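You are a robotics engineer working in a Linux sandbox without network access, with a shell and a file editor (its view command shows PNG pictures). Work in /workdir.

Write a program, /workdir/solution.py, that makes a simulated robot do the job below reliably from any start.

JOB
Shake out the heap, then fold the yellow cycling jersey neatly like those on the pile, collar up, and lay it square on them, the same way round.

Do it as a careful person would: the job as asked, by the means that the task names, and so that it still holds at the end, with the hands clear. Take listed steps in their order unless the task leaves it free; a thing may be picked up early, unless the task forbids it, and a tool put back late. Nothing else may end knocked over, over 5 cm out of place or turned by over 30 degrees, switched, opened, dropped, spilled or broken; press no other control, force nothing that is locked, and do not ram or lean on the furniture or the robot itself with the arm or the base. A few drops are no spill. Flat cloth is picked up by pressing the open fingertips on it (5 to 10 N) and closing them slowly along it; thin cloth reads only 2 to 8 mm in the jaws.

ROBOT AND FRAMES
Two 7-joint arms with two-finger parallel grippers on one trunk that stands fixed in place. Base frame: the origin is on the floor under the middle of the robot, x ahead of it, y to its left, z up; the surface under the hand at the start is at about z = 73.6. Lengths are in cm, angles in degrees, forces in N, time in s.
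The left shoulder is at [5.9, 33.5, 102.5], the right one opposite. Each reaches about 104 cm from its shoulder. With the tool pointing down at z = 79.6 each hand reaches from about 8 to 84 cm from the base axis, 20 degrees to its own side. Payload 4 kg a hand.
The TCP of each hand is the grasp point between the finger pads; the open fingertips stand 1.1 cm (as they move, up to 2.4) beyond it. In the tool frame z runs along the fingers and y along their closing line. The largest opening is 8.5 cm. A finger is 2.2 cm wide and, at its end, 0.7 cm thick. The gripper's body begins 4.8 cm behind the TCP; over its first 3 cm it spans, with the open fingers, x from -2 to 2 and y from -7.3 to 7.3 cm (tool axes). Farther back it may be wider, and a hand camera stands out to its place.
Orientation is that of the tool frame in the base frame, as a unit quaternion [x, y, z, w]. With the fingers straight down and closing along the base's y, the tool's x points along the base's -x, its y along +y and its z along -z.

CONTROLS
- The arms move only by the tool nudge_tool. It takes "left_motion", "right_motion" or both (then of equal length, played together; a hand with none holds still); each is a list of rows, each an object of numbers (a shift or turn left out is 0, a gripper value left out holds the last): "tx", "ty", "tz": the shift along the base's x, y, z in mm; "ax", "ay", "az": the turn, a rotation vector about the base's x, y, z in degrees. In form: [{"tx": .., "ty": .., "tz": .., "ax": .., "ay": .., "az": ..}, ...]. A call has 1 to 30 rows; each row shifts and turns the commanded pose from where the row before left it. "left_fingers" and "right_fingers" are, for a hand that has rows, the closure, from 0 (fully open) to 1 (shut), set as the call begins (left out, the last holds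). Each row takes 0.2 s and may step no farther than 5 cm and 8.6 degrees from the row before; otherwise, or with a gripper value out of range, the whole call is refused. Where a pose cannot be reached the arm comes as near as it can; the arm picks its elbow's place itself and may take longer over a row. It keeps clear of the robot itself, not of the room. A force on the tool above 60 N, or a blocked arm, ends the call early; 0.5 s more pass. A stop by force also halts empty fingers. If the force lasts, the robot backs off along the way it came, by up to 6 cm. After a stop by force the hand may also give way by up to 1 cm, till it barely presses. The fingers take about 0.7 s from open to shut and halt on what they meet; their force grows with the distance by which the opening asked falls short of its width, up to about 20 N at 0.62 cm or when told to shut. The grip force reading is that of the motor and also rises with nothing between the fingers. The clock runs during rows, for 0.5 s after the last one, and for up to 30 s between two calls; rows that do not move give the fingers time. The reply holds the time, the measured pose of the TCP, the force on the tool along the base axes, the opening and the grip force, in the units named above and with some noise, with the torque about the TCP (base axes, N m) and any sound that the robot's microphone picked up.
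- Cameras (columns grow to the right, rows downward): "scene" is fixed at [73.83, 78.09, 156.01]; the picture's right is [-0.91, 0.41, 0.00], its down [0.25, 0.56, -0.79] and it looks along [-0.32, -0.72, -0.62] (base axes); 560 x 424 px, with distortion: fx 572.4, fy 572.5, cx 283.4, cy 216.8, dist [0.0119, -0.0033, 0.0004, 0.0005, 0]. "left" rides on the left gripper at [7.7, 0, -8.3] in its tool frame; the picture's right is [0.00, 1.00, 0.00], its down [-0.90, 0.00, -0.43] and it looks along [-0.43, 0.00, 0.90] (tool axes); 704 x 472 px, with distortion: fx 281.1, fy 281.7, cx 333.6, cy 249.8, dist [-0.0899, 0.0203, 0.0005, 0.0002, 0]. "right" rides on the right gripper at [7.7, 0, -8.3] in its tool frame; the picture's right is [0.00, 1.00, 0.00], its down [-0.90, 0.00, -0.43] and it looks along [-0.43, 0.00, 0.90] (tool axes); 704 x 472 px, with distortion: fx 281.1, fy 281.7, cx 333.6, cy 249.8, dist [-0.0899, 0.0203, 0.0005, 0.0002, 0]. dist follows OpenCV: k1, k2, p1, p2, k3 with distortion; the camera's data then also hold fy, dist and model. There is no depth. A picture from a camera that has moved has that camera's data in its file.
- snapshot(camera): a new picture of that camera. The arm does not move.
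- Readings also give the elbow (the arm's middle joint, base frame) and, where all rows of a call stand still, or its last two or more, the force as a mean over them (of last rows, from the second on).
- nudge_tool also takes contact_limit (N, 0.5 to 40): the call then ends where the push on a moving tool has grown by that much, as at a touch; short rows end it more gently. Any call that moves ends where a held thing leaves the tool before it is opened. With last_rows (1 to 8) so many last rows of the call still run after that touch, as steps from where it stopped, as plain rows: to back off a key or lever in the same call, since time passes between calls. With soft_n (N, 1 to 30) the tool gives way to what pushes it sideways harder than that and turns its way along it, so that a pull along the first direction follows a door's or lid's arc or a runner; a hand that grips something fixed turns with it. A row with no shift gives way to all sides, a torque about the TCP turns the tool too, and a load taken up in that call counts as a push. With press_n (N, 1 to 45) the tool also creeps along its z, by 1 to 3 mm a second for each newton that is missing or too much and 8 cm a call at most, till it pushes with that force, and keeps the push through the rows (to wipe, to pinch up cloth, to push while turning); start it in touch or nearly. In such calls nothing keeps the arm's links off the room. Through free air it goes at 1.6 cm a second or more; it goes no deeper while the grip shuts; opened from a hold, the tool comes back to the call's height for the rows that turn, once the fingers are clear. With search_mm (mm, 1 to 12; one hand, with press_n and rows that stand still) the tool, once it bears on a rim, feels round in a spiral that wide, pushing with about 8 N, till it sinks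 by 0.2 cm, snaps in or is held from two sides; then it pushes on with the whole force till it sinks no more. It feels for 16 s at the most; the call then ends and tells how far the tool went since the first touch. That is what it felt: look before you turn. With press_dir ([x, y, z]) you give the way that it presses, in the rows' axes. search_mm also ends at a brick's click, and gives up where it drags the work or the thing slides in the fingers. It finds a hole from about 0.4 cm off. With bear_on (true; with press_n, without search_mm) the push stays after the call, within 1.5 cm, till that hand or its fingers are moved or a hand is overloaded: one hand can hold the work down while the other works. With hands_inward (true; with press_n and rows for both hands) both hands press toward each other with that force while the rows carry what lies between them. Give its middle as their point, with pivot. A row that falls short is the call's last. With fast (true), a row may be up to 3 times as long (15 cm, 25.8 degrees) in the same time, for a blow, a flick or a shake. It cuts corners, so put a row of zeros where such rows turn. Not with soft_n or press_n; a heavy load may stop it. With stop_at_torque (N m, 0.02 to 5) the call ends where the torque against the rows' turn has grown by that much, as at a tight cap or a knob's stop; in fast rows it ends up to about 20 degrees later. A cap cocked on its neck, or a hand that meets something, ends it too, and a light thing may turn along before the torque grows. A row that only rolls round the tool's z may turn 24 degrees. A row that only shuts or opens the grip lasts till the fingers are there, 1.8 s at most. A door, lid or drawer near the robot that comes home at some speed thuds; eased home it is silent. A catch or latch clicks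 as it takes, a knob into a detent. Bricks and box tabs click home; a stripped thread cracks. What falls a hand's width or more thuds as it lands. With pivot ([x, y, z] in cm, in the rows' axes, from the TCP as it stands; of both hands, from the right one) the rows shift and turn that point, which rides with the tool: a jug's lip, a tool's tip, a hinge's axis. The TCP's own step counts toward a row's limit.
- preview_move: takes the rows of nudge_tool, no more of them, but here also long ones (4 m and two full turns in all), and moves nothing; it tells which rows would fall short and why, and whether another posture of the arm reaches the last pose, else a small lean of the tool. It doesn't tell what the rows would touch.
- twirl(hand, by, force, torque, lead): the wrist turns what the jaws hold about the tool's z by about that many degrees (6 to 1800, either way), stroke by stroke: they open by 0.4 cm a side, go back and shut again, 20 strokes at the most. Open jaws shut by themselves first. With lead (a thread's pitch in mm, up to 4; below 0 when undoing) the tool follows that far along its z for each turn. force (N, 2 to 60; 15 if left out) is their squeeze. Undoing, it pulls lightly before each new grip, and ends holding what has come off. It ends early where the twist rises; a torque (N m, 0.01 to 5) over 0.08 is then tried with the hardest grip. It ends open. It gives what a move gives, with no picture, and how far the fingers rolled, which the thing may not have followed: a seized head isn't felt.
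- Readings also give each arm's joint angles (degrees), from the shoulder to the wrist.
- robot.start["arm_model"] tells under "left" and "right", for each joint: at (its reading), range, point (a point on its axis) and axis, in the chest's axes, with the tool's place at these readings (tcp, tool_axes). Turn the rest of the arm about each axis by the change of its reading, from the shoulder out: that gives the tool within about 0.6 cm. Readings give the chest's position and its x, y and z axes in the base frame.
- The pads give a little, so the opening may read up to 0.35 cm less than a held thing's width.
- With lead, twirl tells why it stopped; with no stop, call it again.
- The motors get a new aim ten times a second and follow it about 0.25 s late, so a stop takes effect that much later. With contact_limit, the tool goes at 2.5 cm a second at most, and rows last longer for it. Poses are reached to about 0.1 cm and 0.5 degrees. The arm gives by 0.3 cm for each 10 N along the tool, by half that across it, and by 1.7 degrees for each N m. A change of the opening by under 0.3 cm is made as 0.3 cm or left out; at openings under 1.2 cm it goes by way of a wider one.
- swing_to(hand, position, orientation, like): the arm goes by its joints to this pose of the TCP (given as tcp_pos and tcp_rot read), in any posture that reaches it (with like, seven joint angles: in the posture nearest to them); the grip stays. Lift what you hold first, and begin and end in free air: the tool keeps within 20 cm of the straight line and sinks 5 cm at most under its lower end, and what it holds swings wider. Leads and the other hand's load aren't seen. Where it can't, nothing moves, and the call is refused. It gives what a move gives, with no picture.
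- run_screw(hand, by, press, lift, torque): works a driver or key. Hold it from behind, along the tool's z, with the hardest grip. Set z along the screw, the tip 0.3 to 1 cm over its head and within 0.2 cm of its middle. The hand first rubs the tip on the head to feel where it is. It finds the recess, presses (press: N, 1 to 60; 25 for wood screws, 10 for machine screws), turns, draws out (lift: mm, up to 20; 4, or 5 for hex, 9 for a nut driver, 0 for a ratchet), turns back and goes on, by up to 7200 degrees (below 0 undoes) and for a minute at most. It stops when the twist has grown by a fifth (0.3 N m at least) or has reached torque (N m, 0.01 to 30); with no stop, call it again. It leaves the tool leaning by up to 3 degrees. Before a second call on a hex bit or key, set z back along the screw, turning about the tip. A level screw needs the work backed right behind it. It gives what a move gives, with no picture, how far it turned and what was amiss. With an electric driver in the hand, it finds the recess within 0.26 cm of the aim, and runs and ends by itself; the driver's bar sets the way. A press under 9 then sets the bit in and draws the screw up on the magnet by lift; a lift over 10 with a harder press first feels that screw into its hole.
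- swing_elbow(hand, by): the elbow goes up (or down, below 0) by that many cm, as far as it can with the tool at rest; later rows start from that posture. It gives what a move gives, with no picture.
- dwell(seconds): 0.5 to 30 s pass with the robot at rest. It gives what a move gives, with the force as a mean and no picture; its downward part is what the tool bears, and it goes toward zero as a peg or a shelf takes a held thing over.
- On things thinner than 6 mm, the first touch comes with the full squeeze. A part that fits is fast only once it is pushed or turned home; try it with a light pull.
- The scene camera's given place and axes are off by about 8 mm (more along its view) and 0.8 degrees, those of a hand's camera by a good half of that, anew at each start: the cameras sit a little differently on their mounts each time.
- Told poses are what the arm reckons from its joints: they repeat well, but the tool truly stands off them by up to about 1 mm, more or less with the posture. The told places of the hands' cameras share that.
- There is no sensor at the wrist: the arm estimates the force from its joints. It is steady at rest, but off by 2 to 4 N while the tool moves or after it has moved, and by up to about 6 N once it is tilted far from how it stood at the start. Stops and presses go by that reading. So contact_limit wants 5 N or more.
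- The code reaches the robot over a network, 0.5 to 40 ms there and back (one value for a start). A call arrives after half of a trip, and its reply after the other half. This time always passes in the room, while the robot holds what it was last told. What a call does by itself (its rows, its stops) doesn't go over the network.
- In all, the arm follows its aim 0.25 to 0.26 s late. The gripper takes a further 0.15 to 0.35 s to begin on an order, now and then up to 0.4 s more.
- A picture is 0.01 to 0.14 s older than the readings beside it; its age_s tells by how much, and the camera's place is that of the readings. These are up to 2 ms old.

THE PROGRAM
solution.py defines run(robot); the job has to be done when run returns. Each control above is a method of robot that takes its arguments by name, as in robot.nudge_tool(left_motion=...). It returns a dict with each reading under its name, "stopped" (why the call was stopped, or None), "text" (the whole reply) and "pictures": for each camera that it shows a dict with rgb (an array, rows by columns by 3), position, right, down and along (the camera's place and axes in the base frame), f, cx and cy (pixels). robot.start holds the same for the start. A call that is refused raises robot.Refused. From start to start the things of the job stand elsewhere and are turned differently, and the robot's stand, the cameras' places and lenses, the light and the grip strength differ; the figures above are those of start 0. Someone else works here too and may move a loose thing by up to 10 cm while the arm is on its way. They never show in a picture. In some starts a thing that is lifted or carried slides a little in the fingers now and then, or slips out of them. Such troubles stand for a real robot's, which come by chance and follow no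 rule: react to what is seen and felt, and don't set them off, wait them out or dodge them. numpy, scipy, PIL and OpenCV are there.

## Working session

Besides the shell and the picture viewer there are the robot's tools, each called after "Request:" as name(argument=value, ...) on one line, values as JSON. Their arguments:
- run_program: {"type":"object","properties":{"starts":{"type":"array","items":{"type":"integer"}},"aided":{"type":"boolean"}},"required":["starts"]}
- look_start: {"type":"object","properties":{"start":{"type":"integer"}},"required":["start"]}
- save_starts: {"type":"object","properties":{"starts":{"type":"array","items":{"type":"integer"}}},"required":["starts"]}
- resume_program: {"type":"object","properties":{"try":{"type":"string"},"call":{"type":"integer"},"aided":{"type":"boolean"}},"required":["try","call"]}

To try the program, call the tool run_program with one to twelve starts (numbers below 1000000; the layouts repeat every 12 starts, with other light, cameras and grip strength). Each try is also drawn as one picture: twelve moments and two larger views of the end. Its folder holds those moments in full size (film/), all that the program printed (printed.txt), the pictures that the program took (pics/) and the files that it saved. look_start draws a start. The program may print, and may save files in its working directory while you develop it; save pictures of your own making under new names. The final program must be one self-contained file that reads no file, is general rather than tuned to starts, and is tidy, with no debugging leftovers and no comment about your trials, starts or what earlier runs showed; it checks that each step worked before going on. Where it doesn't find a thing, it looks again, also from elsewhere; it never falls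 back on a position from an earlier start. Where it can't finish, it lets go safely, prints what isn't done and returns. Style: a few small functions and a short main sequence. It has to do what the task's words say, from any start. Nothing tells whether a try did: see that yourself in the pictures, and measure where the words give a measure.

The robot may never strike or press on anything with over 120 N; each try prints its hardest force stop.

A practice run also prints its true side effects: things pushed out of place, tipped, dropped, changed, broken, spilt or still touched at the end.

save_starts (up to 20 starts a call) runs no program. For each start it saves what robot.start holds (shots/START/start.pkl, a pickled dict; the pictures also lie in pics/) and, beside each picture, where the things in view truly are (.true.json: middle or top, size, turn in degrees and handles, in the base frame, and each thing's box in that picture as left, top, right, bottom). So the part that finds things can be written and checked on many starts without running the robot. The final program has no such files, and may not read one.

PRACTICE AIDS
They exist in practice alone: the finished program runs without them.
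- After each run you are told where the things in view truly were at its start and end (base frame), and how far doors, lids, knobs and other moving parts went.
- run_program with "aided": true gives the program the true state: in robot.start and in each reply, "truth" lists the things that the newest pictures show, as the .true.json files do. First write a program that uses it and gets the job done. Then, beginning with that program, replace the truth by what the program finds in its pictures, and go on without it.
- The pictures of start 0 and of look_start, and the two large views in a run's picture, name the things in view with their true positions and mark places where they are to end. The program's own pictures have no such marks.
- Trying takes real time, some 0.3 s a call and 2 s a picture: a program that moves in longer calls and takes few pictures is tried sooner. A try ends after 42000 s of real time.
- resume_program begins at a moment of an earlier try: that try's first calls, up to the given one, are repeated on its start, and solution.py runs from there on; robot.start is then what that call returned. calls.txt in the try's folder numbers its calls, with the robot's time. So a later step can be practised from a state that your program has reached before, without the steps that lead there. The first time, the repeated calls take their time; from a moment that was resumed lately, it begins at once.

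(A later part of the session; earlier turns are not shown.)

```bash
cd /workdir/dev; cat p5_carry.py p6_spread.py
```

```text
# ---------------------------------------------------------------- pinching and carrying cloth

TILTS = np.array([tilt for tilt in product(np.arange(-72.0, 73, 6), repeat=2) if np.hypot(*tilt) <= 75])


def grip(at, closing, path, slack=1.5, dip=0.0, hinge=(0.0, 0.0)):
    """A pinch at a place on the table, the jaws closing along a bearing, and the way to carry it.

    The path lists (place of the fingertips, turn of the cloth so far, wished tilt of the hand).
    Each degree that the jaws close off the bearing costs `slack`; `dip` lowers the finger that closes
    along it; and the hand keeps the lean that it has along the direction `hinge`.
    """
    return SimpleNamespace(at=np.asarray(at, float), closing=closing, path=path, slack=slack, dip=dip, hinge=np.array(hinge))


def pinch_options(hand, hold, opening):
    """Poses that put both open fingertips on the cloth, with their costs and yaws."""
    off, flip, lean = np.array(list(product(np.arange(-90, 90, 10), (0, 180), np.arange(-20, 56, 5)))).T
    yaw = hold.closing + 90 + off + flip
    dip = tool(0, hold.dip * direction(hold.closing + off)) * tool(0).inv()
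    rotations = dip * tool(yaw, lean[:, None] * direction(yaw))
    touching = np.c_[-np.clip(lean / 20, -1.1, 1.1), 0 * lean, fingertip(opening) + 0 * lean]
    positions = hold.at - rotations.apply(touching) + (opening / 2 + 0.7) * np.sin(np.radians(hold.dip)) * UP
    twist = wrap(yaw - heading(hand, hold.at))
    twists = np.array([twist + turn - heading(hand, place) + heading(hand, hold.at) for place, turn, _ in hold.path])
    twist = np.maximum(abs(twists).max(0), abs(twist))
    camera_under = np.maximum(-(direction(yaw) * hold.path[-1][2]).sum(-1), 0)
    cost = hold.slack * abs(off) + abs(lean) + 0.05 * twist + 3 * np.maximum(twist - 135, 0) + 0.3 * camera_under
    return (positions, rotations, cost), yaw


def plan_for(holds, opening):
    """The stations that carry out each hand's grip, the pinch first, and what they cost."""
    options, yaws = {}, {}
    for hand, hold in holds.items():
        options[hand], yaws[hand] = pinch_options(hand, hold, opening)
    picks, cost = choose_poses(options)
    yaws = {hand: yaws[hand][i] for hand, i in picks.items()}
    stations, worst = [{hand: (options[hand][0][i], options[hand][1][i]) for hand, i in picks.items()}], 0.0
    for stops in zip(*(hold.path for hold in holds.values())):
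        for hand, (place, turn, wish) in zip(holds, stops):
            wish = wish + holds[hand].hinge * np.degrees(holds[hand].hinge @ stations[0][hand][1].apply(UP)[:2])
            rotations = tool(yaws[hand] + turn, TILTS)
            positions = place - rotations.apply([0, 0, fingertip(0)])
            low = holds[hand].at[2] + 5.5 - (positions + rotations.apply(CAMERA_AT))[:, 2]
            options[hand] = positions, rotations, 0.5 * norm(TILTS - wish) + 30 * np.maximum(low, 0)
        picks, step_cost = choose_poses(options)
        stations.append({hand: (options[hand][0][i], options[hand][1][i]) for hand, i in picks.items()})
        worst = max(worst, step_cost)
    return SimpleNamespace(stations=stations, cost=cost + worst, hands=list(holds), holds=holds, opening=opening)


def plan(grips, opening=4.5):
    """The easiest way to share the grips between the hands."""
    return min((plan_for(dict(zip(hands, grips)), opening) for hands in (HANDS, HANDS[::-1])), key=lambda way: way.cost)


def check_hold(arms, hands, stopped=None):
    if stopped or not all(arms.holds(hand) for hand in hands):
        raise Setback(stopped or "the jaws are empty")


def has_moved(scene, sight, hand, at):
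    """Whether the hovering hand sees the jersey elsewhere than it lay."""
    view = scene.view(scene.arms.picture(hand), 0.7)
    gone = view.table & grow(sight.mask, -1.5)
    come = view.cloth & ~grow(sight.bulk, 3) & (norm(MAP - at[:2]) < 9) & ~box_mask(scene.pile, scene.size, 3)
    return area(gone | come) > 15


def pinch(scene, way, sight, hover=12.0, thickness=0.6, least=0.1):
    """Press the open fingertips on the cloth and close them; tells whether all the hands hold it."""
    arms, start, press = scene.arms, way.stations[0], {"press_n": PINCH_FORCE, "press_dir": [0, 0, -1]}
    arms.travel(shifted(start, hover * UP))
    if sight and any(has_moved(scene, sight, hand, hold.at) for hand, hold in way.holds.items()):
        return False
    stopped = arms.follow([shifted(start, (thickness + height) * UP) for height in (4, 2, 0.8, 0)], opening=way.opening)
    for _ in range(3):
        stopped = stopped or arms.follow([arms.shifted(way.hands)] * 4, **press)
        if all(arms.state[hand + "_ft_force"][2] > 0.7 * PINCH_FORCE for hand in way.hands):
            break
    stopped = stopped or arms.follow([arms.shifted(way.hands)], opening=0, **press)
    if not stopped and all(arms.holds(hand, least) for hand in way.hands):
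        return True
    let_go(arms, way.hands)
    return False


def carry(arms, stations, **options):
    check_hold(arms, stations[0], arms.follow(stations, **options))


def pull_taut(arms, hand):
    """Draw one hand away from the other till the cloth pulls, and ease off; returns the hand's shift."""
    start = arms.aim[hand][0]
    away = SIDE[hand] * unit(arms.aim["left"][0] - arms.aim["right"][0])
    arms.follow([arms.shifted([hand], 10 * away)], contact_limit=VAR["taut"])
    carry(arms, [{**arms.shifted(HANDS), **arms.shifted([hand], -2 * away)}])
    return arms.aim[hand][0] - start


def shake(arms, hands):
    """Jerk the hanging cloth down and up so that its folds fall out."""
    carry(arms, [arms.shifted(hands, -5 * UP), arms.shifted(hands)] * 3, step=15, fast=True)


def let_go(arms, hands, opening=4.5, stroke=None):
    """Open the jaws, stroke the standing edge over if asked, and draw the hands off the cloth."""
    arms.follow([arms.shifted(hands)], opening=opening)
    if stroke is not None:
        arms.follow([arms.shifted(hands, np.r_[stroke, 0])], step=2)
    clear = {hand: (arms.aim[hand][0] - arms.aim[hand][1].apply(4 * UP), arms.aim[hand][1]) for hand in hands}
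    arms.follow([clear, {hand: (position + 9 * UP, rotation) for hand, (position, rotation) in clear.items()}])


# ---------------------------------------------------------------- shaking out and spreading

def work_place(scene):
    """Where the jersey is to lie for folding, beside the pile: the collar's middle, x toward the hem."""
    pile = scene.edge.local(MAP[box_mask(scene.pile, scene.size)])[:, 1]
    ahead = scene.edge.local([scene.edge.origin[0] + 20, 0])[1]
    across = scene.side * max((scene.side * pile).max() + 1.2 * scene.size[1] + 4, scene.side * ahead)
    places = (Frame(scene.edge.world([along, across]), scene.edge.angle) for along in range(3, 60))
    shoulders = [shoulder[:2] for shoulder in SHOULDER.values()]
    return next(place for place in places if cdist(place.world([[2, 10], [2, -10]]), shoulders).min() > NEAREST_WORK)


def hanging_stops(scene, start, end, length, extra):
    """(Place, share of the turn, height) to lift cloth of that length, shake it and trail it along end's x."""
    run = length + extra
    top = scene.edge.world(np.maximum(scene.edge.local(end.world([-run, 0])), [8, -np.inf]))
    lift = [(start + share * (top - start), share, height) for share, height in ((0.1, 0.4 * length), (0.5, length), (1, length + 8))]
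    lay = ((run, length + 3), (run - 14, length - 4), ((run - 14) / 2, (length - 3) / 2), (0, 1.2))
    return lift + [(end.world([-left, 0]), 1, height) for left, height in lay]


def hang_and_lay(scene, way, sight, taut=False, **options):
    """Pinch, lift, shake, trail the jersey onto the table and let go; returns where the pinched places end."""
    if not pinch(scene, way, sight, **options):
        return None
    arms, stations = scene.arms, way.stations
    carry(arms, stations[1:4])
    if taut:
        outer = HANDS[int(scene.side < 0)]
        gain = pull_taut(arms, outer)
        stations = [{**station, **shifted({outer: station[outer]}, gain)} for station in stations]
    shake(arms, way.hands)
    carry(arms, stations[4:])
    let_go(arms, way.hands)
    scene.jersey_at = np.mean([hold.path[-2][0][:2] for hold in way.holds.values()], 0)
    return [stations[-1][hand][0][:2] for hand in way.hands]


def draw_out(scene, sight, at, inward, side, **options):
    """Shake the jersey by one place and trail it along the table to one side, which brings its far ends out."""
    place = work_place(scene)
    end = Frame(place.world([17, side * 21]), place.angle + side * 90)
    turn = wrap(end.angle - bearing(inward), 180)
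    path = [(np.r_[point, scene.height + height], share * turn, 0)
            for point, share, height in hanging_stops(scene, at[:2], end, 2.3 * scene.size[0], 15)]
    return hang_and_lay(scene, plan([grip(at, bearing(inward) + 90, path, 0.2)]), sight, hover=17, **options)


def draw_out_by(scene, sight, tip, side):
    return draw_out(scene, sight, np.r_[tip.at + 2.5 * tip.inward, scene.height], tip.inward, side)


def two_hand_way(scene, points, closings, end, length, opening=4.5):
    """Carry two points with the least turn to either side of the frame `end`, trailing along its x."""
    middle = Frame((points[0] + points[1]) / 2, 0)
    turn = wrap(end.angle + 90 - bearing(points[0] - points[1]), 180)
    grips = []
    for point, closing in zip(points, closings):
        path = [(np.r_[Frame(at, share * turn).world(middle.local(point)), scene.height + height], share * turn, 0)
                for at, share, height in hanging_stops(scene, middle.origin, end, length, 8)]
        grips.append(grip(np.r_[point, scene.height], closing, path, 0.2))
    return plan(grips, opening)


def open_out(scene, sight, tips):
    """Shake the jersey by two tips and trail it toward the robot."""
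    place = work_place(scene)
    end = Frame(place.world([3, scene.side * (norm(tips[0].at - tips[1].at) / 2 - scene.size[1] - 1)]), place.angle + 180)
    points, closings = [tip.at + 2.5 * tip.inward for tip in tips], [bearing(tip.inward) + 90 for tip in tips]
    return hang_and_lay(scene, two_hand_way(scene, points, closings, end, 1.55 * scene.size[0]), sight, taut=True)


def lay_by_hem(scene, sight, hem):
    """Shake the jersey by its hem corners and trail it away from the robot, so the collar lies nearest."""
    place, length, ring = work_place(scene), 2.1 * scene.size[0] - 3, hem.local(outline(sight.mask))
    points = hem.world([[-2.2, rim(ring, 1, side, -2.2) - side * 2.6] for side in (1, -1)])
    end = Frame(place.world([length, 0]), place.angle)
    return hang_and_lay(scene, two_hand_way(scene, points, [hem.angle + 90] * 2, end, length, 3.0), sight)


def lies_flat(scene, sight, hem):
    """Whether the whole body lies spread out, from the collar to both corners of the hem."""
    body, ring, length = measure_body(sight.mask, hem.angle)
    trunk = box_mask(Frame(body.world([-0.42 * length, 0]), body.angle), [0.84 * length, 1.45 * scene.size[1]], -2)
    middle = box_mask(Frame(body.world([-0.48 * length, 0]), body.angle), [0.96 * length, scene.size[1]], -2)
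    end, waist = (rim(ring, 1, 1, along) - rim(ring, 1, -1, along) for along in (-2, -0.4 * length))
    return (area((trunk | middle) & ~sight.mask) < 3 and abs(length - 2.1 * scene.size[0]) < 3 and waist - end < 3.2
            and abs(ring[ring[:, 0] > -length / 2, 1]).max() < 0.95 * scene.size[1])


def lies_ready(scene, hem):
    """Whether the hem lies where it should for folding."""
    place = work_place(scene)
    return abs(wrap(hem.angle - place.angle)) < 20 and norm(hem.origin - place.world([2 * scene.size[0], 0])) < 8


def sleeve_tip(tips, hem, side):
    return max(tips, key=lambda tip: hem.local(tip.at) @ [-0.3, side])


def held_tip(tips, point, other):
    """The tip that was laid down at a point, on its far side from the other point."""
    return min(tips, key=lambda tip: norm(tip.at - point) - norm(tip.at - other))


def both_sleeves(tips, held):
    """After a shake by a sleeve and a hem corner, the other sleeve hung lowest, nearer to that corner."""
    line = Frame(held[0], bearing(held[1] - held[0]))
    lowest = max(tips, key=lambda tip: abs(line.local(tip.at)[1]))
    return lowest, held_tip(tips, max(held, key=lambda point: norm(point - lowest.at)), lowest.at)


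def shake_again(scene, sight, hem, flat, last, held):
    """Shake the jersey by what the last shake has brought out; returns by what, and where that now lies."""
    tips = [tip for tip in find_tips(sight.mask, 5) if scene.is_clear(tip.at)]
    if tips and flat and sight.emblem is not None:
        return "one end", draw_out_by(scene, sight, sleeve_tip(tips, hem, scene.side), -scene.side)
    if flat or hem and last in ("both ends", "sleeves"):
        return "hem", lay_by_hem(scene, sight, hem)
    if len(tips) > 1 and last:
        ends = max(combinations(tips, 2), key=lambda pair: norm(pair[0].at - pair[1].at))
        pair = (ends if last == "one end" else both_sleeves(tips, held) if last == "both ends"
                else hem and [sleeve_tip(tips, hem, side) for side in (1, -1)])
        if pair and norm(pair[0].at - pair[1].at) > 1.5 * scene.size[0]:
            return "both ends" if last == "one end" else "sleeves", open_out(scene, sight, pair)
        tip = held_tip(tips, *held) if last == "sleeves" else max(tips, key=lambda tip: norm(tip.at - held[0]))
        return "one end", draw_out_by(scene, sight, tip, np.sign(work_place(scene).local(tip.at)[1]))
    if tips and area(sight.mask) > 1.6 * scene.size.prod():
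        return "one end", draw_out_by(scene, sight, sleeve_tip(tips, scene.edge, -scene.side), -scene.side)
    return "one end", draw_out_by(scene, sight, find_limb(sight.mask, scene.is_clear(MAP)), -scene.side)


def spread(scene):
    """Shake the jersey out until it lies flat on its front beside the pile, the collar nearest."""
    last, held, missed = None, None, False
    for shakes_left in range(MOST_SHAKES, -1, -1):
        sight = scene.look()
        hem = find_hem(sight.mask, 1.6 * scene.size[1])
        flat = hem and lies_flat(scene, sight, hem)
        if flat and sight.emblem is None and lies_ready(scene, hem):
            return sight
        if shakes_left:
            by, places = shake_again(scene, sight, hem, flat, last, held)
            last, held = (by, places) if places else (None if missed else last, held)
            missed = not places
    raise Setback("the jersey would not lie flat")
```

```bash
cd /workdir/dev; cat p7_fold.py p8_main.py v.py hook.py build.sh which.py
```

```text
# ---------------------------------------------------------------- folding

def fold_grip(scene, at, toward, reach, tilt, arc):
    """A grip on an edge that carries it along the bearing `toward`, over a crease that lies `reach` away."""
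    path = []
    for share in np.linspace(0, 1, 7)[1:]:
        back, up = reach * direction(180 * share)
        place = np.r_[at + (reach - back) * direction(toward), scene.height + arc * up + 2.5 * np.sqrt(share)]
        path.append((place, 0, -tilt * share * direction(toward)))
    return grip(np.r_[at, scene.height], toward, path, hinge=direction(toward + 90))


def take_hold(scene, sight, choose, take=pinch, **options):
    """Pinch the jersey in the way that choose makes of a sight; after a miss, look anew and bite deeper."""
    for deeper in (0, 0.3, 0.7, 1.2):
        way = choose(sight, deeper)
        if take(scene, way, sight, **options):
            return way
        sight = scene.look()
    raise Setback("the jersey could not be pinched")


def side_way(scene, side, creased, sight, deeper):
    """Hem corner and sleeve of one side, each with one finger on the table, go over onto the back."""
    body, ring, length = measure_body(sight.mask, scene.edge.angle, creased)
    grips = []
    for along, spare, arc in ((rim(ring, 0, 1, side * 0.65 * scene.size[1]) - 2.2, 2.3, 0.7), (-VAR["sleeve"][0] * length, 1.9, VAR["sleeve"][1])):
        out = abs(rim(ring, 1, side, along)) - 0.45 - deeper
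        grips.append(fold_grip(scene, body.world([along, side * out]), body.angle - 90 * side,
                               max(out - spare - scene.size[1] / 2, 1), 50, arc))
    return plan(grips, 4.0)


def crease_error(scene, sight, creased):
    """How far the creased sides stray from the width of the pile."""
    _, ring, length = measure_body(sight.mask, scene.edge.angle, creased)
    return max(abs(side * rim(ring, 1, side, along) - scene.size[1] / 2)
               for side in creased for along in np.linspace(-3, 6 - length, 30))


def fold_sides(scene, sight):
    """Fold both sides, sleeves and all, onto the back."""
    creased = []
    for side in (1, -1):
        way = take_hold(scene, sight, partial(side_way, scene, side, creased))
        carry(scene.arms, way.stations[1:], step=3)
        peek(scene.arms)
        let_go(scene.arms, HANDS, 2.5)
        creased.append(side)
        sight = scene.look()
        if crease_error(scene, sight, creased) > VAR["crease"]:
            raise Setback("a side is not folded straight")
    return sight


def half_way(scene, sight, deeper):
    """Both shoulders go over onto the hem."""
    opening, bite, inset = VAR["half"]
    body, ring, length = measure_body(sight.mask, scene.edge.angle, (1, -1))
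    grips = []
    for side in (1, -1):
        across = rim(ring, 1, side, 6 - length) - side * inset
        along = rim(ring, 0, -1, across) + bite + deeper
        grips.append(fold_grip(scene, body.world([along, across]), body.angle, -length / 2 - along - 1.8, 30, 0.6))
    return plan(grips, opening)


def packet_errors(scene, sight):
    """How far the folded jersey is off the pile's size, how far anything sticks out, and how far off its emblem is."""
    packet, size = fit_rectangle(sight.mask, scene.edge.angle)
    emblem = np.inf if sight.emblem is None else norm(packet.local(sight.emblem) - scene.pile.local(scene.emblem[:2]))
    return np.array([abs(size - scene.size - 0.7).max(), (abs(packet.local(outline(sight.mask))) - size / 2).max(), emblem])


def fold_in_half(scene, sight):
    """Fold the collar end over onto the hem, which brings collar and emblem to the top."""
    way = take_hold(scene, sight, partial(half_way, scene), thickness=0.9, least=0.19)
    carry(scene.arms, way.stations[1:], step=3.5)
    peek(scene.arms)
    let_go(scene.arms, HANDS, 2.5, 4 * scene.edge.axes[0])
    scene.jersey_at = scene.jersey_at + scene.size[0] / 2 * scene.edge.axes[0]
    sight = scene.look(1.2)
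    if (packet_errors(scene, sight) > VAR["packet"]).any():
        raise Setback("the folded jersey is not neat")
    return sight


# ---------------------------------------------------------------- onto the pile

def stack_way(scene, sight, deeper):
    """The folded jersey is lifted by both sides of its collar end, hangs, and is trailed onto the pile."""
    opening, outside, depth, dip = VAR["stack"]
    packet, size = fit_rectangle(sight.mask, scene.edge.angle)
    ring, along, reach = packet.local(outline(sight.mask)), size[0] / 2 - depth, size[0] - depth
    turn, top, grips = wrap(scene.pile.angle - packet.angle), scene.emblem[2] + 1.0, []
    for side in (1, -1):
        across = rim(ring, 1, side, along) - side * (opening / 2 - outside + deeper)
        held = across - 0.3 * side
        path = [(np.r_[packet.world([along - back * reach, held]), level + up * reach], 0, [lean, -side * dip] @ packet.axes)
                for back, up, level, lean in ((0.33, 0.42, scene.height, 0), (0.5, 0.85, scene.height, 25), (0.7, 1.3, top, 25))]
        path += [(np.r_[scene.pile.world([along + 0.3 - back * reach, held]), top + up * reach], turn,
                  [25 * min(up, 1), -side * max(38 - 70 * up, dip)] @ scene.pile.axes)
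                 for back, up in ((1.1, 1.3), (1.1, 1.02), (0.85, 0.87), (0.5, 0.74), (0.2, 0.47), (0.05, 0.22), (0, 0.06))]
        grips.append(grip(np.r_[packet.world([along, across]), scene.height], packet.angle - 90 * side, path, dip=dip))
    return plan(grips, min(opening + 2 * deeper, FULL_OPENING))


def left_behind(scene, hand, at):
    """How much cloth the hand still sees on the table, beyond the place from which it has lifted a corner."""
    beyond = box_mask(Frame(at[:2] + 2 * scene.edge.axes[0], scene.edge.angle), [6, 16])
    return area(scene.view(scene.arms.picture(hand), 0.3).cloth & beyond)


def lift_packet(scene, way, sight):
    """Pinch and raise the collar end; tells whether all its layers came along, and lays it back if not."""
    if not pinch(scene, way, sight, thickness=1.0):
        return False
    peek(scene.arms)
    stopped = scene.arms.follow(way.stations[1:2], step=2.5)
    peek(scene.arms)
    if not stopped and all(scene.arms.holds(hand) and left_behind(scene, hand, way.holds[hand].at) < 2.5 for hand in HANDS):
        return True
    scene.arms.follow([shifted(way.stations[0], 1.2 * UP)], step=2.5)
    let_go(scene.arms, HANDS, 3)
    return False


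def pile_errors(scene):
    """How far anything stands out beyond the pile, and how far the top emblem is from that of the pile."""
    view, pile = scene.view_pile(1.5)
    emblem = find_print(view.ink, pile)
    if emblem is None:
        return np.full(2, np.inf)
    return np.array([(abs(scene.pile.local(outline(pile))) - scene.size / 2).max(), norm(emblem - scene.emblem[:2])])


def stack(scene, sight):
    """Lay the folded jersey square on the pile."""
    arms = scene.arms
    way = take_hold(scene, sight, partial(stack_way, scene), lift_packet)
    carry(arms, way.stations[2:5], step=3.5)
    moved = np.r_[scene.track_pile([arms.picture(hand) for hand in HANDS]), 0]
    scene.jersey_at = scene.pile.origin
    carry(arms, [shifted(station, moved) for station in way.stations[5:]], step=2.5)
    peek(arms)
    let_go(arms, HANDS, 3)
    if (pile_errors(scene) > VAR["pile"]).any() or VAR.pop("spoil", 0):
        raise Setback("the jersey does not lie square on the pile")


# ---------------------------------------------------------------- after a setback

def put_down(scene):
    """Lower whatever the hands still hold onto the work place, and let go."""
    arms = scene.arms
    holding = [hand for hand in HANDS if arms.holds(hand)]
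    if holding:
        scene.jersey_at = work_place(scene).world([20, 0])
        start = arms.shifted(HANDS)
        goal = np.r_[scene.jersey_at - np.mean([start[hand][0][:2] for hand in holding], 0),
                     scene.height - min(start[hand][0][2] for hand in HANDS)]
        arms.follow([shifted(start, goal * [share, share, 1] + 40 * UP) for share in (0.3, 1)])
        arms.follow([arms.shifted(holding, -31 * UP)])
    let_go(arms, HANDS, FULL_OPENING)


def take_off_pile(scene):
    """Pull the jersey off the pile if it was laid there or hides the pile's emblem."""
    laid = norm(scene.jersey_at - scene.pile.origin) < 1
    for share in (0, 0.6, 1):
        view, cloth = scene.view_pile(0)
        if not cloth.any() or not laid and find_emblem(view, scene.emblem[:2]) is not None:
            return
        spot = scene.pile.world(share * unit(scene.pile.local(MAP[cloth]).mean(0)) * (scene.size / 2 - 3))
        if draw_out(scene, None, np.r_[spot, scene.emblem[2]], scene.edge.axes[0], -scene.side, thickness=2):
            return


def clear_hands(arms):
    arms.follow([arms.shifted(HANDS)], opening=FULL_OPENING)
    arms.travel(raised())


# ---------------------------------------------------------------- the job

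def fold_and_stack(scene):
    for attempt in range(VAR.get("attempts", MOST_ATTEMPTS)):
        try:
            if attempt:
                take_off_pile(scene)
            sight = spread(scene)
            sight = fold_sides(scene, sight)
            sight = fold_in_half(scene, sight)
            return stack(scene, sight)
        except Setback as setback:
            print("Setback:", setback)
            put_down(scene)
    raise Unfinished("every attempt had a setback")


def run(robot):
    scene = Scene(Arms(robot))
    try:
        scene.survey()
        fold_and_stack(scene)
        print("The jersey is folded and lies on the pile.")
    except (Unfinished, Setback, robot.Refused) as reason:
        print("Not done: the jersey does not lie neatly folded on the pile;", reason)
    with suppress(Setback):
        clear_hands(scene.arms)
def variant(robot):
    i=which(robot)%12
    return dict(attempts=2,crease=2.0,packet=[2,1.4,2.5],pile=[2.2,2.8],taut=[5,4][i%2],spoil=i in(2,7),
      sleeve=[(0.72,0.7),(0.75,0.55)][i in(0,2,3,6,7,11)],
      half=[(3.6,2.0,1.9),(4,2.4,2.2)][i//2%2],
      stack=[(6,0.7,4.0,7),(5.4,0.6,4.2,7),(6.4,0.6,4.0,3)][i%3])


# ---- development hooks
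import time as _time, pickle as _pickle, traceback as _tb
_T0=_time.time(); _SC=[]; _P=[]
def log(*a):
    with open('log.txt','a') as f: print(*a,file=f)
def _things(r):
    t=r.get('truth'); return (t['things'] if isinstance(t,dict) else t) or []
def _state(sc):
    return {k:(('F',v.origin,v.angle) if isinstance(v,Frame) else ('B',np.packbits(v)) if isinstance(v,np.ndarray) and v.dtype==bool else v) for k,v in vars(sc).items() if k!='arms'}
class _Proxy:
    def __init__(s,robot): s.r=robot; s.start=robot.start; s.Refused=robot.Refused; s.n=0
    def __getattr__(s,name):
        def f(**kw):
            try: r=getattr(s.r,name)(**kw)
            except s.Refused as e: log('  REFUSED',name,kw.get('hand'),np.round(kw.get('position',0)),str(e)[:160]); raise
            s.n+=1
            if name=='snapshot':
                c=kw['camera']
                _pickle.dump({**r,'pictures':{c:r['pictures'][c]},'scene':_state(_SC[-1]) if _SC else None},open(f'snap{s.n:03d}_{c}_.pkl','wb'))
                log(f'  #{s.n} snap {c}',*[(t['own_corners'],t['neck'],t['lies_open'],t['top_z']) for t in _things(r) if 'own_corners' in t])
            else:
                log(f"  #{s.n} [{_time.time()-_T0:.0f}s t={r.get('time_s')}] {name}",{k:(len(v) if 'motion' in k else v) for k,v in kw.items() if k not in('position','orientation','like','press_dir')},'STOP '+r['stopped'][:110] if r.get('stopped') else '',*[f"\n      {h}: {r[h+'_tcp_pos']} w={r[h+'_gripper_width']} F={r[h+'_ft_force']} q={np.round(r[h+'_joint angles']).astype(int).tolist()}" for h in HANDS if h+'_motion' in kw or kw.get('hand')==h])
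            return r
        return f
def _wrap(name):
    f=globals()[name]
    def g(*a,**k):
        log('>',name,f'(after #{_P[0].n})')
        try: r=f(*a,**k)
        except Exception as e: log('! ',name,repr(e)[:200]); raise
        if name=='plan': log('   cost',round(r.cost),{h:np.round(x.at[:2],1).tolist() for h,x in r.holds.items()})
        if 'error' in name or name in('lies_flat','left_behind'): log('   =',name,np.round(r*1.0,1))
        return r
    globals()[name]=g
for _n in 'plan draw_out open_out lay_by_hem spread side_way fold_in_half stack put_down take_off_pile crease_error packet_errors pile_errors lies_flat left_behind pull_taut stack_way'.split():
    if _n in globals(): _wrap(_n)
_init=Scene.__init__
def _i(s,*a): _init(s,*a); _SC.append(s)
Scene.__init__=_i
_run=run
def peek(arms,cams=('scene','left','right')):
    for c in cams:
        r=_P[0].r.snapshot(camera=c); _P[0].n+=1
        cv2.imwrite(f'peek{_P[0].n:03d}_{c}.jpg',np.asarray(r['pictures'][c]['rgb'],np.uint8)[:,:,::-1])
    log(f'  #{_P[0].n} peek',*[(t['own_corners'],t['neck'],t['lies_open'],t['top_z']) for t in _things(r) if 'own_corners' in t])
_hm=has_moved
def has_moved(*a):
    r=_hm(*a)
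    if r: log('MOVED')
    return r and not VAR.get('ignore_moves')
VAR={}
def run(robot):
    if 'variant' in globals(): VAR.update(variant(robot)); log('VAR',VAR)
    _P.append(_Proxy(robot))
    try:
        _run(_P[0])
        if 'after' in globals(): after(_SC[-1])
    except Exception: log(_tb.format_exc()); print(_tb.format_exc().splitlines()[-1])
#!/bin/bash
cd /workdir/dev; cat p[0-9]_*.py "$@" hook.py > ../solution.py; python3 -c "exec(open('../solution.py').read())"; date
_K={0: [50.03, 21.16, 102.79, 44.48, -11.8, 105.88, 333.6, 572.4], 1: [42.89, 16.59, 108.54, 49.12, -23.29, 102.04, 333.6, 572.4], 2: [53.95, 6.42, 109.29, 48.62, -39.65, 103.11, 333.6, 572.4], 3: [47.13, 42.4, 108.85, 44.94, -9.66, 106.48, 333.6, 572.4], 4: [48.23, 25.24, 107.21, 41.46, -19.78, 109.73, 333.6, 572.4], 5: [46.38, 28.25, 103.31, 45.41, -7.23, 103.32, 333.6, 572.4], 6: [42.21, 18.28, 110.74, 50.55, -20.01, 105.09, 333.6, 572.4], 7: [37.59, -2.2, 99.46, 43.97, -44.73, 109.41, 333.6, 572.4], 8: [49.81, 21.68, 105.63, 49.05, -23.34, 105.24, 333.6, 572.4], 9: [44.43, 12.02, 108.36, 44.99, -30.5, 110.32, 333.6, 572.4], 10: [44.46, 11.59, 104.23, 46.35, -28.5, 104.81, 333.6, 572.4], 11: [53.9, 6.5, 106.61, 46.64, -41.95, 110.11, 333.6, 572.4], 12: [47.67, 26.04, 108.55, 50.89, -18.91, 104.95, 333.6, 572.4], 13: [44.75, 10.55, 103.47, 49.79, -21.83, 101.44, 333.6, 546.8], 14: [44.94, 9.71, 108.42, 39.14, -24.2, 111.02, 333.6, 572.4], 15: [53.99, 47.47, 102.27, 37.47, -3.76, 104.38, 333.6, 572.4], 16: [51.3, 17.84, 100.2, 48.58, -24.38, 106.59, 333.6, 562.2], 17: [45.51, 29.77, 104.37, 44.57, -11.35, 111.29, 333.6, 572.4], 18: [50.41, 20.22, 105.24, 41.23, -20.57, 108.4, 333.6, 572.4], 19: [37.32, -4.7, 109.56, 41.52, -43.54, 111.94, 333.6, 572.4], 20: [48.53, 24.58, 104.22, 50.25, -20.76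, 100.86, 333.6, 572.4], 21: [43.69, 14.42, 111.49, 45.93, -29.09, 109.68, 333.6, 572.4], 22: [43.85, 13.84, 110.68, 50.64, -29.35, 102.66, 333.6, 572.4], 23: [45.61, 6.11, 112.45, 48.24, -40.11, 105.12, 333.6, 572.4], 24: [45.36, 29.91, 110.23, 43.5, -14.95, 107.64, 333.6, 572.4], 25: [43.8, 13.97, 104.32, 47.24, -26.93, 108.22, 333.6, 572.4], 26: [44.33, 12.12, 110.5, 45.43, -29.87, 106.89, 333.6, 549.7], 27: [43.59, 32.5, 107.77, 45.47, -6.57, 111.17, 333.6, 544.5], 28: [42.93, 16.47, 108.91, 51.47, -17.28, 102.41, 333.6, 572.4], 29: [45.39, 29.84, 102.73, 51.43, -17.68, 103.39, 333.6, 572.4], 30: [49.59, 22.14, 106.37, 50.94, -19.08, 103.75, 333.6, 572.4], 31: [37.46, -3.2, 104.41, 39.98, -48.3, 110.78, 333.6, 572.4], 32: [43.09, 16.1, 108.88, 43.3, -15.44, 107.39, 333.6, 572.4], 33: [43.89, 13.51, 104.58, 46.3, -28.48, 105.53, 333.6, 572.4], 34: [52.44, 14.11, 101.91, 47.48, -26.38, 108.44, 333.6, 572.4], 35: [45.19, 8.7, 102.75, 51.85, -42.96, 102.15, 333.6, 572.4], 36: [46.42, 28.24, 101.37, 44.46, -11.72, 107.8, 333.6, 572.4], 37: [42.96, 16.44, 105.91, 49.77, -21.86, 106.31, 333.6, 572.4], 38: [44.93, 9.66, 103.98, 48.68, -38.15, 107.72, 333.6, 572.4], 39: [44.09, 31.77, 108.01, 45.45, -6.94, 103.92, 333.6, 572.4]}
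def which(robot):
    d=robot.start; k=np.array(list(d['left_tcp_pos'])+list(d['right_tcp_pos'])+[d['pictures']['left']['cx'],d['pictures']['scene']['f']])
    return min(_K,key=lambda s:np.linalg.norm(k-_K[s]))
```

```bash
cd /workdir/dev; ls ../runs; cat dig.sh lks.py ed.py fake.py t12.py; bash dig.sh 016 | cut -c1-900
```

```text
002_start2
003_start0
004_start0
004_start1
004_start4
004_start8
006_start0
006_start1
006_start10
006_start11
006_start2
006_start3
006_start4
006_start5
006_start6
006_start7
006_start8
006_start9
007_start0
007_start1
007_start10
007_start11
007_start2
007_start3
007_start4
007_start5
007_start6
007_start7
007_start8
007_start9
008_start9
009_start6
010_start12
010_start13
010_start14
010_start15
010_start16
010_start17
010_start18
010_start19
010_start20
010_start21
010_start22
010_start23
011_start12
012_start12
013_start12
014_start24
014_start25
014_start26
014_start27
014_start28
014_start29
014_start30
014_start31
014_start32
014_start33
014_start34
014_start35
015_start0
015_start12
015_start15
015_start16
015_start17
015_start18
015_start20
015_start3
015_start4
015_start5
015_start6
015_start8
016_start24
016_start25
016_start26
016_start27
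016_start28
016_start29
016_start30
016_start31
016_start32
016_start33
016_start34
016_start35
for d in $(ls -d ../runs/$1_start* | sort -V); do echo -n "${d##*start}: "; grep "^> \|^   = \|^! \|MOVED\|REFUSED\|Error" $d/log.txt | grep -v "plan\|> .*_error\|> lies\|> spread" | sed 's/ (after #/@/; s/)$//; s/^> //; s/^ *= [a-z_]* /=/; s/REFUSED.*/REF/; s/^! .*Setback(/!/' | cut -c1-40 | tr '\n' ' '; grep -o "^  #[0-9]* \[[0-9]*s" $d/log.txt | tail -1; done
"""lks.py RUN start[:first:last] ... : all looks, small; red=hem corners, blue=sleeve ends, green=neck, x=next pinch"""
from lib import *
import re
from looks import sights
k=float(os.environ.get('K',.8)); ims=[]
def px(p): return int((115-p[1])/CELL),int((115-p[0])/CELL)
for a in sys.argv[2:]:
    s,*r=a.split(':'); d=f'../runs/{sys.argv[1]}_start{s}'; lo,hi=(int(r[0]),int(r[1])) if r else (0,9999)
    txt=open(d+'/log.txt').read()
    plans={int(m[1]):eval(m[2]) for m in re.finditer(r'> plan \(after #(\d+)\)\n +cost \d+ (\{.*\})',txt)}
    for sc,si,f in sights(d):
        n=int(os.path.basename(f)[4:7])
        if si is None or not lo<=n<=hi: continue
        p=MAP[si.mask]; x,y=(p.min(0)+p.max(0))/2; x=max(x,40)
        v=min(si.views,key=lambda v:v.rgb[si.mask&v.seen].mean()+1000*(~v.seen[si.mask]).mean())
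        im=np.ascontiguousarray(show(v,si.mask&False))
        for t in pickle.load(open(f,'rb')).get('truth') or []:
            if 'own_corners' in t:
                for c,col in zip(t['own_corners']+[t['neck']],[(255,0,0),(255,0,255),(0,200,255),(0,0,255),(0,150,0)]): cv2.circle(im,px(c),4,col,-1)
        for c in plans.get(n,{}).values(): cv2.drawMarker(im,px(c),(0,0,0),cv2.MARKER_TILTED_CROSS,9,2)
        im=cv2.resize(crop(im,(x-26,x+26),(y-33,y+33)),None,fx=k,fy=k,interpolation=cv2.INTER_AREA)
        ims.append(label(im,f'{s} #{n} {x:.0f},{y:.0f}'))
save(tile(ims,int(os.environ.get('C',6))))
import re
def sub(f,a,b):
    s=open(f).read(); assert s.count(a)==1,(f,a,s.count(a)); open(f,'w').write(s.replace(a,b))
def subfn(f,name,new):
    s=open(f).read(); m=re.search(r'^( *)def '+name+r'\(.*?(?=^\n*(?:\1(?:def|class) |def |class |# ---)|\Z)',s,re.S|re.M); assert m,name
    tail='\n\n' if m.end()==len(s) else ''
    if not new: open(f,'w').write(s[:m.start()]+s[m.end():].lstrip('\n')); return
    open(f,'w').write(s[:m.start()]+new.strip('\n')+'\n'+tail+s[m.end():])
"""dry run of the program against stored pictures with a kinematic stand-in"""
from lib import *
import lib
from looks import pairs
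exec(open('v.py').read()); S=int(sys.argv[1]); which=lambda r:S
lib.VAR=variant(None); lib.peek=lambda *a:None; lib.has_moved=lambda *a:False; lib.left_behind=lambda *a:np.zeros(2); lib.VAR.update(trials=0,crease=9)
def report(way):
    print('  cost',round(way.cost),{h:x.at[:2].round(1).tolist() for h,x in way.holds.items()},'gap',[round(gap(s)) for s in way.stations] if len(way.hands)>1 else '')
    for st in (way.stations[0],way.stations[-1]):
        print('     ',*[f"{h[0]} {p.round().astype(int).tolist()} z={(r.apply(UP)[:2]*57).round().astype(int).tolist()} yaw={round(bearing(r.apply([1,0,0])))} d={norm(posture(h,p,r)[2][0]):.0f} |" for h,(p,r) in st.items()])
def w(n):
    f=getattr(lib,n)
    def g(*a,**k):
        if n!='plan': print(n)
        r=f(*a,**k)
        if n=='plan': report(r)
        elif 'error' in n or n=='lies_flat': print('  =',np.round(r*1.,1))
        return r
    setattr(lib,n,g)
for n in 'plan draw_out open_out lay_by_hem side_way half_way stack_way put_down take_off_pile crease_error packet_errors pile_errors lies_flat'.split(): w(n)
class R:
    class Refused(Exception): pass
    def __init__(s,files): s.start=pickle.load(open(f'../shots/{S}/start.pkl','rb')); s.st={k:v for k,v in s.start.items() if k!='pictures'}; s.f=list(files); s.st['stopped']=None
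    def snapshot(s,camera):
        if not s.f: sys.exit()
        d=pickle.load(open(s.f.pop(0),'rb')); return dict(pictures={camera:list(d['pictures'].values())[0]})
    def swing_to(s,hand,position,orientation,like): s.st[hand+'_tcp_pos'],s.st[hand+'_tcp_rot']=position,orientation; return dict(s.st)
    def nudge_tool(s,**k):
        for h in HANDS:
            for r in k.get(h+'_motion',[]):
                v=np.array(list(r.values())); assert k.get('fast') or norm(v[:3])<=50 and norm(v[3:])<=8.6
                s.st[h+'_tcp_pos']=s.st[h+'_tcp_pos']+v[:3]/10; s.st[h+'_tcp_rot']=(Rotation.from_rotvec(v[3:],degrees=True)*Rotation.from_quat(s.st[h+'_tcp_rot'])).as_quat()
            if k.get('contact_limit')==6 and h+'_motion' in k: s.st[h+'_tcp_pos'][2]=scene_of(fs[14]).height+fingertip(8.5)
            if h+'_fingers' in k: s.st[h+'_gripper_width']=max(.3,8.5*(1-k[h+'_fingers']))
            s.st[h+'_ft_force']=[0,0,k.get('press_n',0)]
        return dict(s.st)
d=f'../runs/010_start{S}'; fs=sorted(glob.glob(d+'/snap*'))
def lk(d): return [p for p in pairs(d) if lp(p[0]).position[2]>107]
L=lk(d)[1:]
if S==12: L=L[:5]+[lk('../runs/011_start12')[i] for i in (3,6)]+[lk('../runs/013_start12')[1]]*2+[('../runs/013_start12/snap227_right_.pkl',)]
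lib.run(R(fs[:10]+[fs[9]]+[f for p in L for f in p]))
# dry run from the folds on, with run 014's pictures
import sys; sys.argv=['x','31']
src=open('fake.py').read().split("d=f'../runs/010")[0].replace("lib.left_behind=lambda *a:np.zeros(2); ","")
exec(src)
fs=sorted(glob.glob('../runs/014_start31/snap*')); g=lambda *n:[f for k in n for f in fs if f'snap{k:03d}' in f]
r=R(g(109,110,128,129,148,149,169,170,183,184,183,184,193,193,193,193))
sc=scene_of(g(110)[0]); sc.arms=Arms(r)
si=sc.look(); si=fold_sides(sc,si); si=fold_in_half(sc,si); stack(sc,si); peek=lambda a:0; print('ok')
24: draw_out@32 open_out@48 pull_taut@56 open_out@67 pull_taut@75 !'the jaws are empty' !'the jaws are empty' !'the jaws are empty' put_down@77 take_off_pile@81 draw_out@89 open_out@105 pull_taut@113 open_out@124 pull_taut@133 =0.0 lay_by_hem@144 =1.0 draw_out@161 draw_out@177 open_out@194 pull_taut@203 open_out@214 pull_taut@222 =0.0 lay_by_hem@233 =1.0 side_way@250 put_down@253   #259 [4142s
25: draw_out@35 open_out@51 pull_taut@59 open_out@70 pull_taut@79 =0.0 lay_by_hem@90 =1.0 side_way@107 =0.4 side_way@126 =1.2 fold_in_half@146 =[0.  0.9 0.6] stack@183 stack_way@183 left_behind@199 =0.0 left_behind@200 =0.0 =[2.  1.2]   #215 [3117s
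26: draw_out@42 open_out@58 pull_taut@66 open_out@77 pull_taut@85 =0.0 lay_by_hem@96 =0.0 open_out@113 pull_taut@121 =0.0 lay_by_hem@132 =1.0 side_way@149 =5.5 put_down@169 take_off_pile@171 =1.0 side_way@179 =2.1 put_down@199   #204 [2524s
27: draw_out@32 open_out@48 pull_taut@56 draw_out@67 open_out@83 pull_taut@91 open_out@102 pull_taut@110 =0.0 lay_by_hem@121 =1.0 side_way@138 =3.1 put_down@158 take_off_pile@160 draw_out@168 open_out@184 pull_taut@192 open_out@203 pull_taut@211 =0.0 lay_by_hem@222 =1.0 side_way@239 =1.7 side_way@258 =2.1 put_down@279   #284 [4236s
28: draw_out@32 open_out@48 pull_taut@56 open_out@67 pull_taut@75 =0.0 lay_by_hem@86 =1.0 side_way@103 =1.3 side_way@122 =0.8 fold_in_half@142 =[0.5 0.6 0.5] stack@162 stack_way@162 left_behind@177 =0.0 left_behind@178 =0.0 =[1.6 1.9]   #193 [3067s
29: draw_out@32 open_out@48 pull_taut@56 open_out@67 pull_taut@75 =0.0 lay_by_hem@86 =1.0 side_way@103 =1.3 side_way@123 =1.5 fold_in_half@143 =[0.8 1.2 1. ] stack@163 stack_way@163 left_behind@179 =0.0 left_behind@180 =0.0 =[1.7 1.6]   #195 [3142s
30: draw_out@32 open_out@48 pull_taut@56 open_out@67 pull_taut@75 =0.0 lay_by_hem@86 =1.0 side_way@103 =0.7 side_way@123 =0.9 fold_in_half@144 =[1.5 0.8 0.4] stack@166 stack_way@166 left_behind@182 =0.0 left_behind@183 =0.0 =[3.2 1.1] !'the jersey does not lie square on the  put_down@196 take_off_pile@198 draw_out@201 draw_out@218 draw_out@234 open_out@250 pull_taut@258 =0.0 lay_by_hem@269 !'stopped in row 6 (right hand): the hel !'stopped in row 6 (right hand): the hel put_down@277   #284 [4360s
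31: draw_out@42 open_out@58 pull_taut@66 open_out@77 pull_taut@85 =0.0 lay_by_hem@96 =1.0 side_way@113 =1.0 side_way@133 =1.2 fold_in_half@153 =[0.9 1.2 0.6] stack@173 stack_way@173 left_behind@189 =0.0 left_behind@190 =0.0 =[1.5 1.1] !'the jersey does not lie square on the  put_down@203 take_off_pile@205 draw_out@208 !'stopped in row 25 (left hand): the arm !'stopped in row 25 (left hand): the arm put_down@213   #220 [3167s
32: draw_out@35 open_out@51 pull_taut@59 open_out@70 pull_taut@78 =0.0 lay_by_hem@89 =1.0 side_way@106 =0.7 side_way@126 =0.6 fold_in_half@146 =[0.5 0.5 0.7] stack@166 stack_way@166 left_behind@182 =0.0 left_behind@183 =0.0 =[0.8 1.1]   #198 [3227s
33: draw_out@35 open_out@51 pull_taut@59 open_out@70 pull_taut@78 =0.0 lay_by_hem@89 =1.0 side_way@106 =0.8 side_way@126 =0.9 fold_in_half@147 =[0.7 0.4 0.7] stack@168 stack_way@168 left_behind@183 =0.0 left_behind@184 =0.0 =[1.7 0.8]   #199 [2829s
34: draw_out@35 open_out@51 pull_taut@59 open_out@70 pull_taut@78 =0.0 lay_by_hem@89 =1.0 side_way@106 =1.2 side_way@126 =2.2 put_down@147 take_off_pile@149 draw_out@157 open_out@173 pull_taut@181 open_out@192 pull_taut@200 draw_out@211 open_out@228 pull_taut@236 =0.0 lay_by_hem@247 draw_out@265 open_out@282 pull_taut@291 open_out@302 pull_taut@310 =0.0 !'the jersey would not lie flat' put_down@321   #326 [4904s
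35: draw_out@35 open_out@51 pull_taut@59 open_out@70 pull_taut@78 draw_out@89 open_out@105 pull_taut@113 open_out@124 pull_taut@132 draw_out@143 open_out@159 pull_taut@168 open_out@179 pull_taut@188 !'the jersey would not lie flat' put_down@199 take_off_pile@201 draw_out@209 open_out@225 pull_taut@234 draw_out@245 open_out@261 pull_taut@270 open_out@281 pull_taut@290 draw_out@301 open_out@318 pull_taut@327 open_out@338 pull_taut@346 =0.0 lay_by_hem@357 =0.0 !'the jersey would not lie flat' put_down@375   #380 [5291s
```

```bash
cd /workdir/dev; python3 lks.py 016 25 28 29 32 2>&1 | tail -3
```

```text
  v=min(si.views,key=lambda v:v.rgb[si.mask&v.seen].mean()+1000*(~v.seen[si.mask]).mean())
numpy/_core/_methods.py:144: RuntimeWarning: invalid value encountered in divide
  ret = ret.dtype.type(ret / rcount)
```

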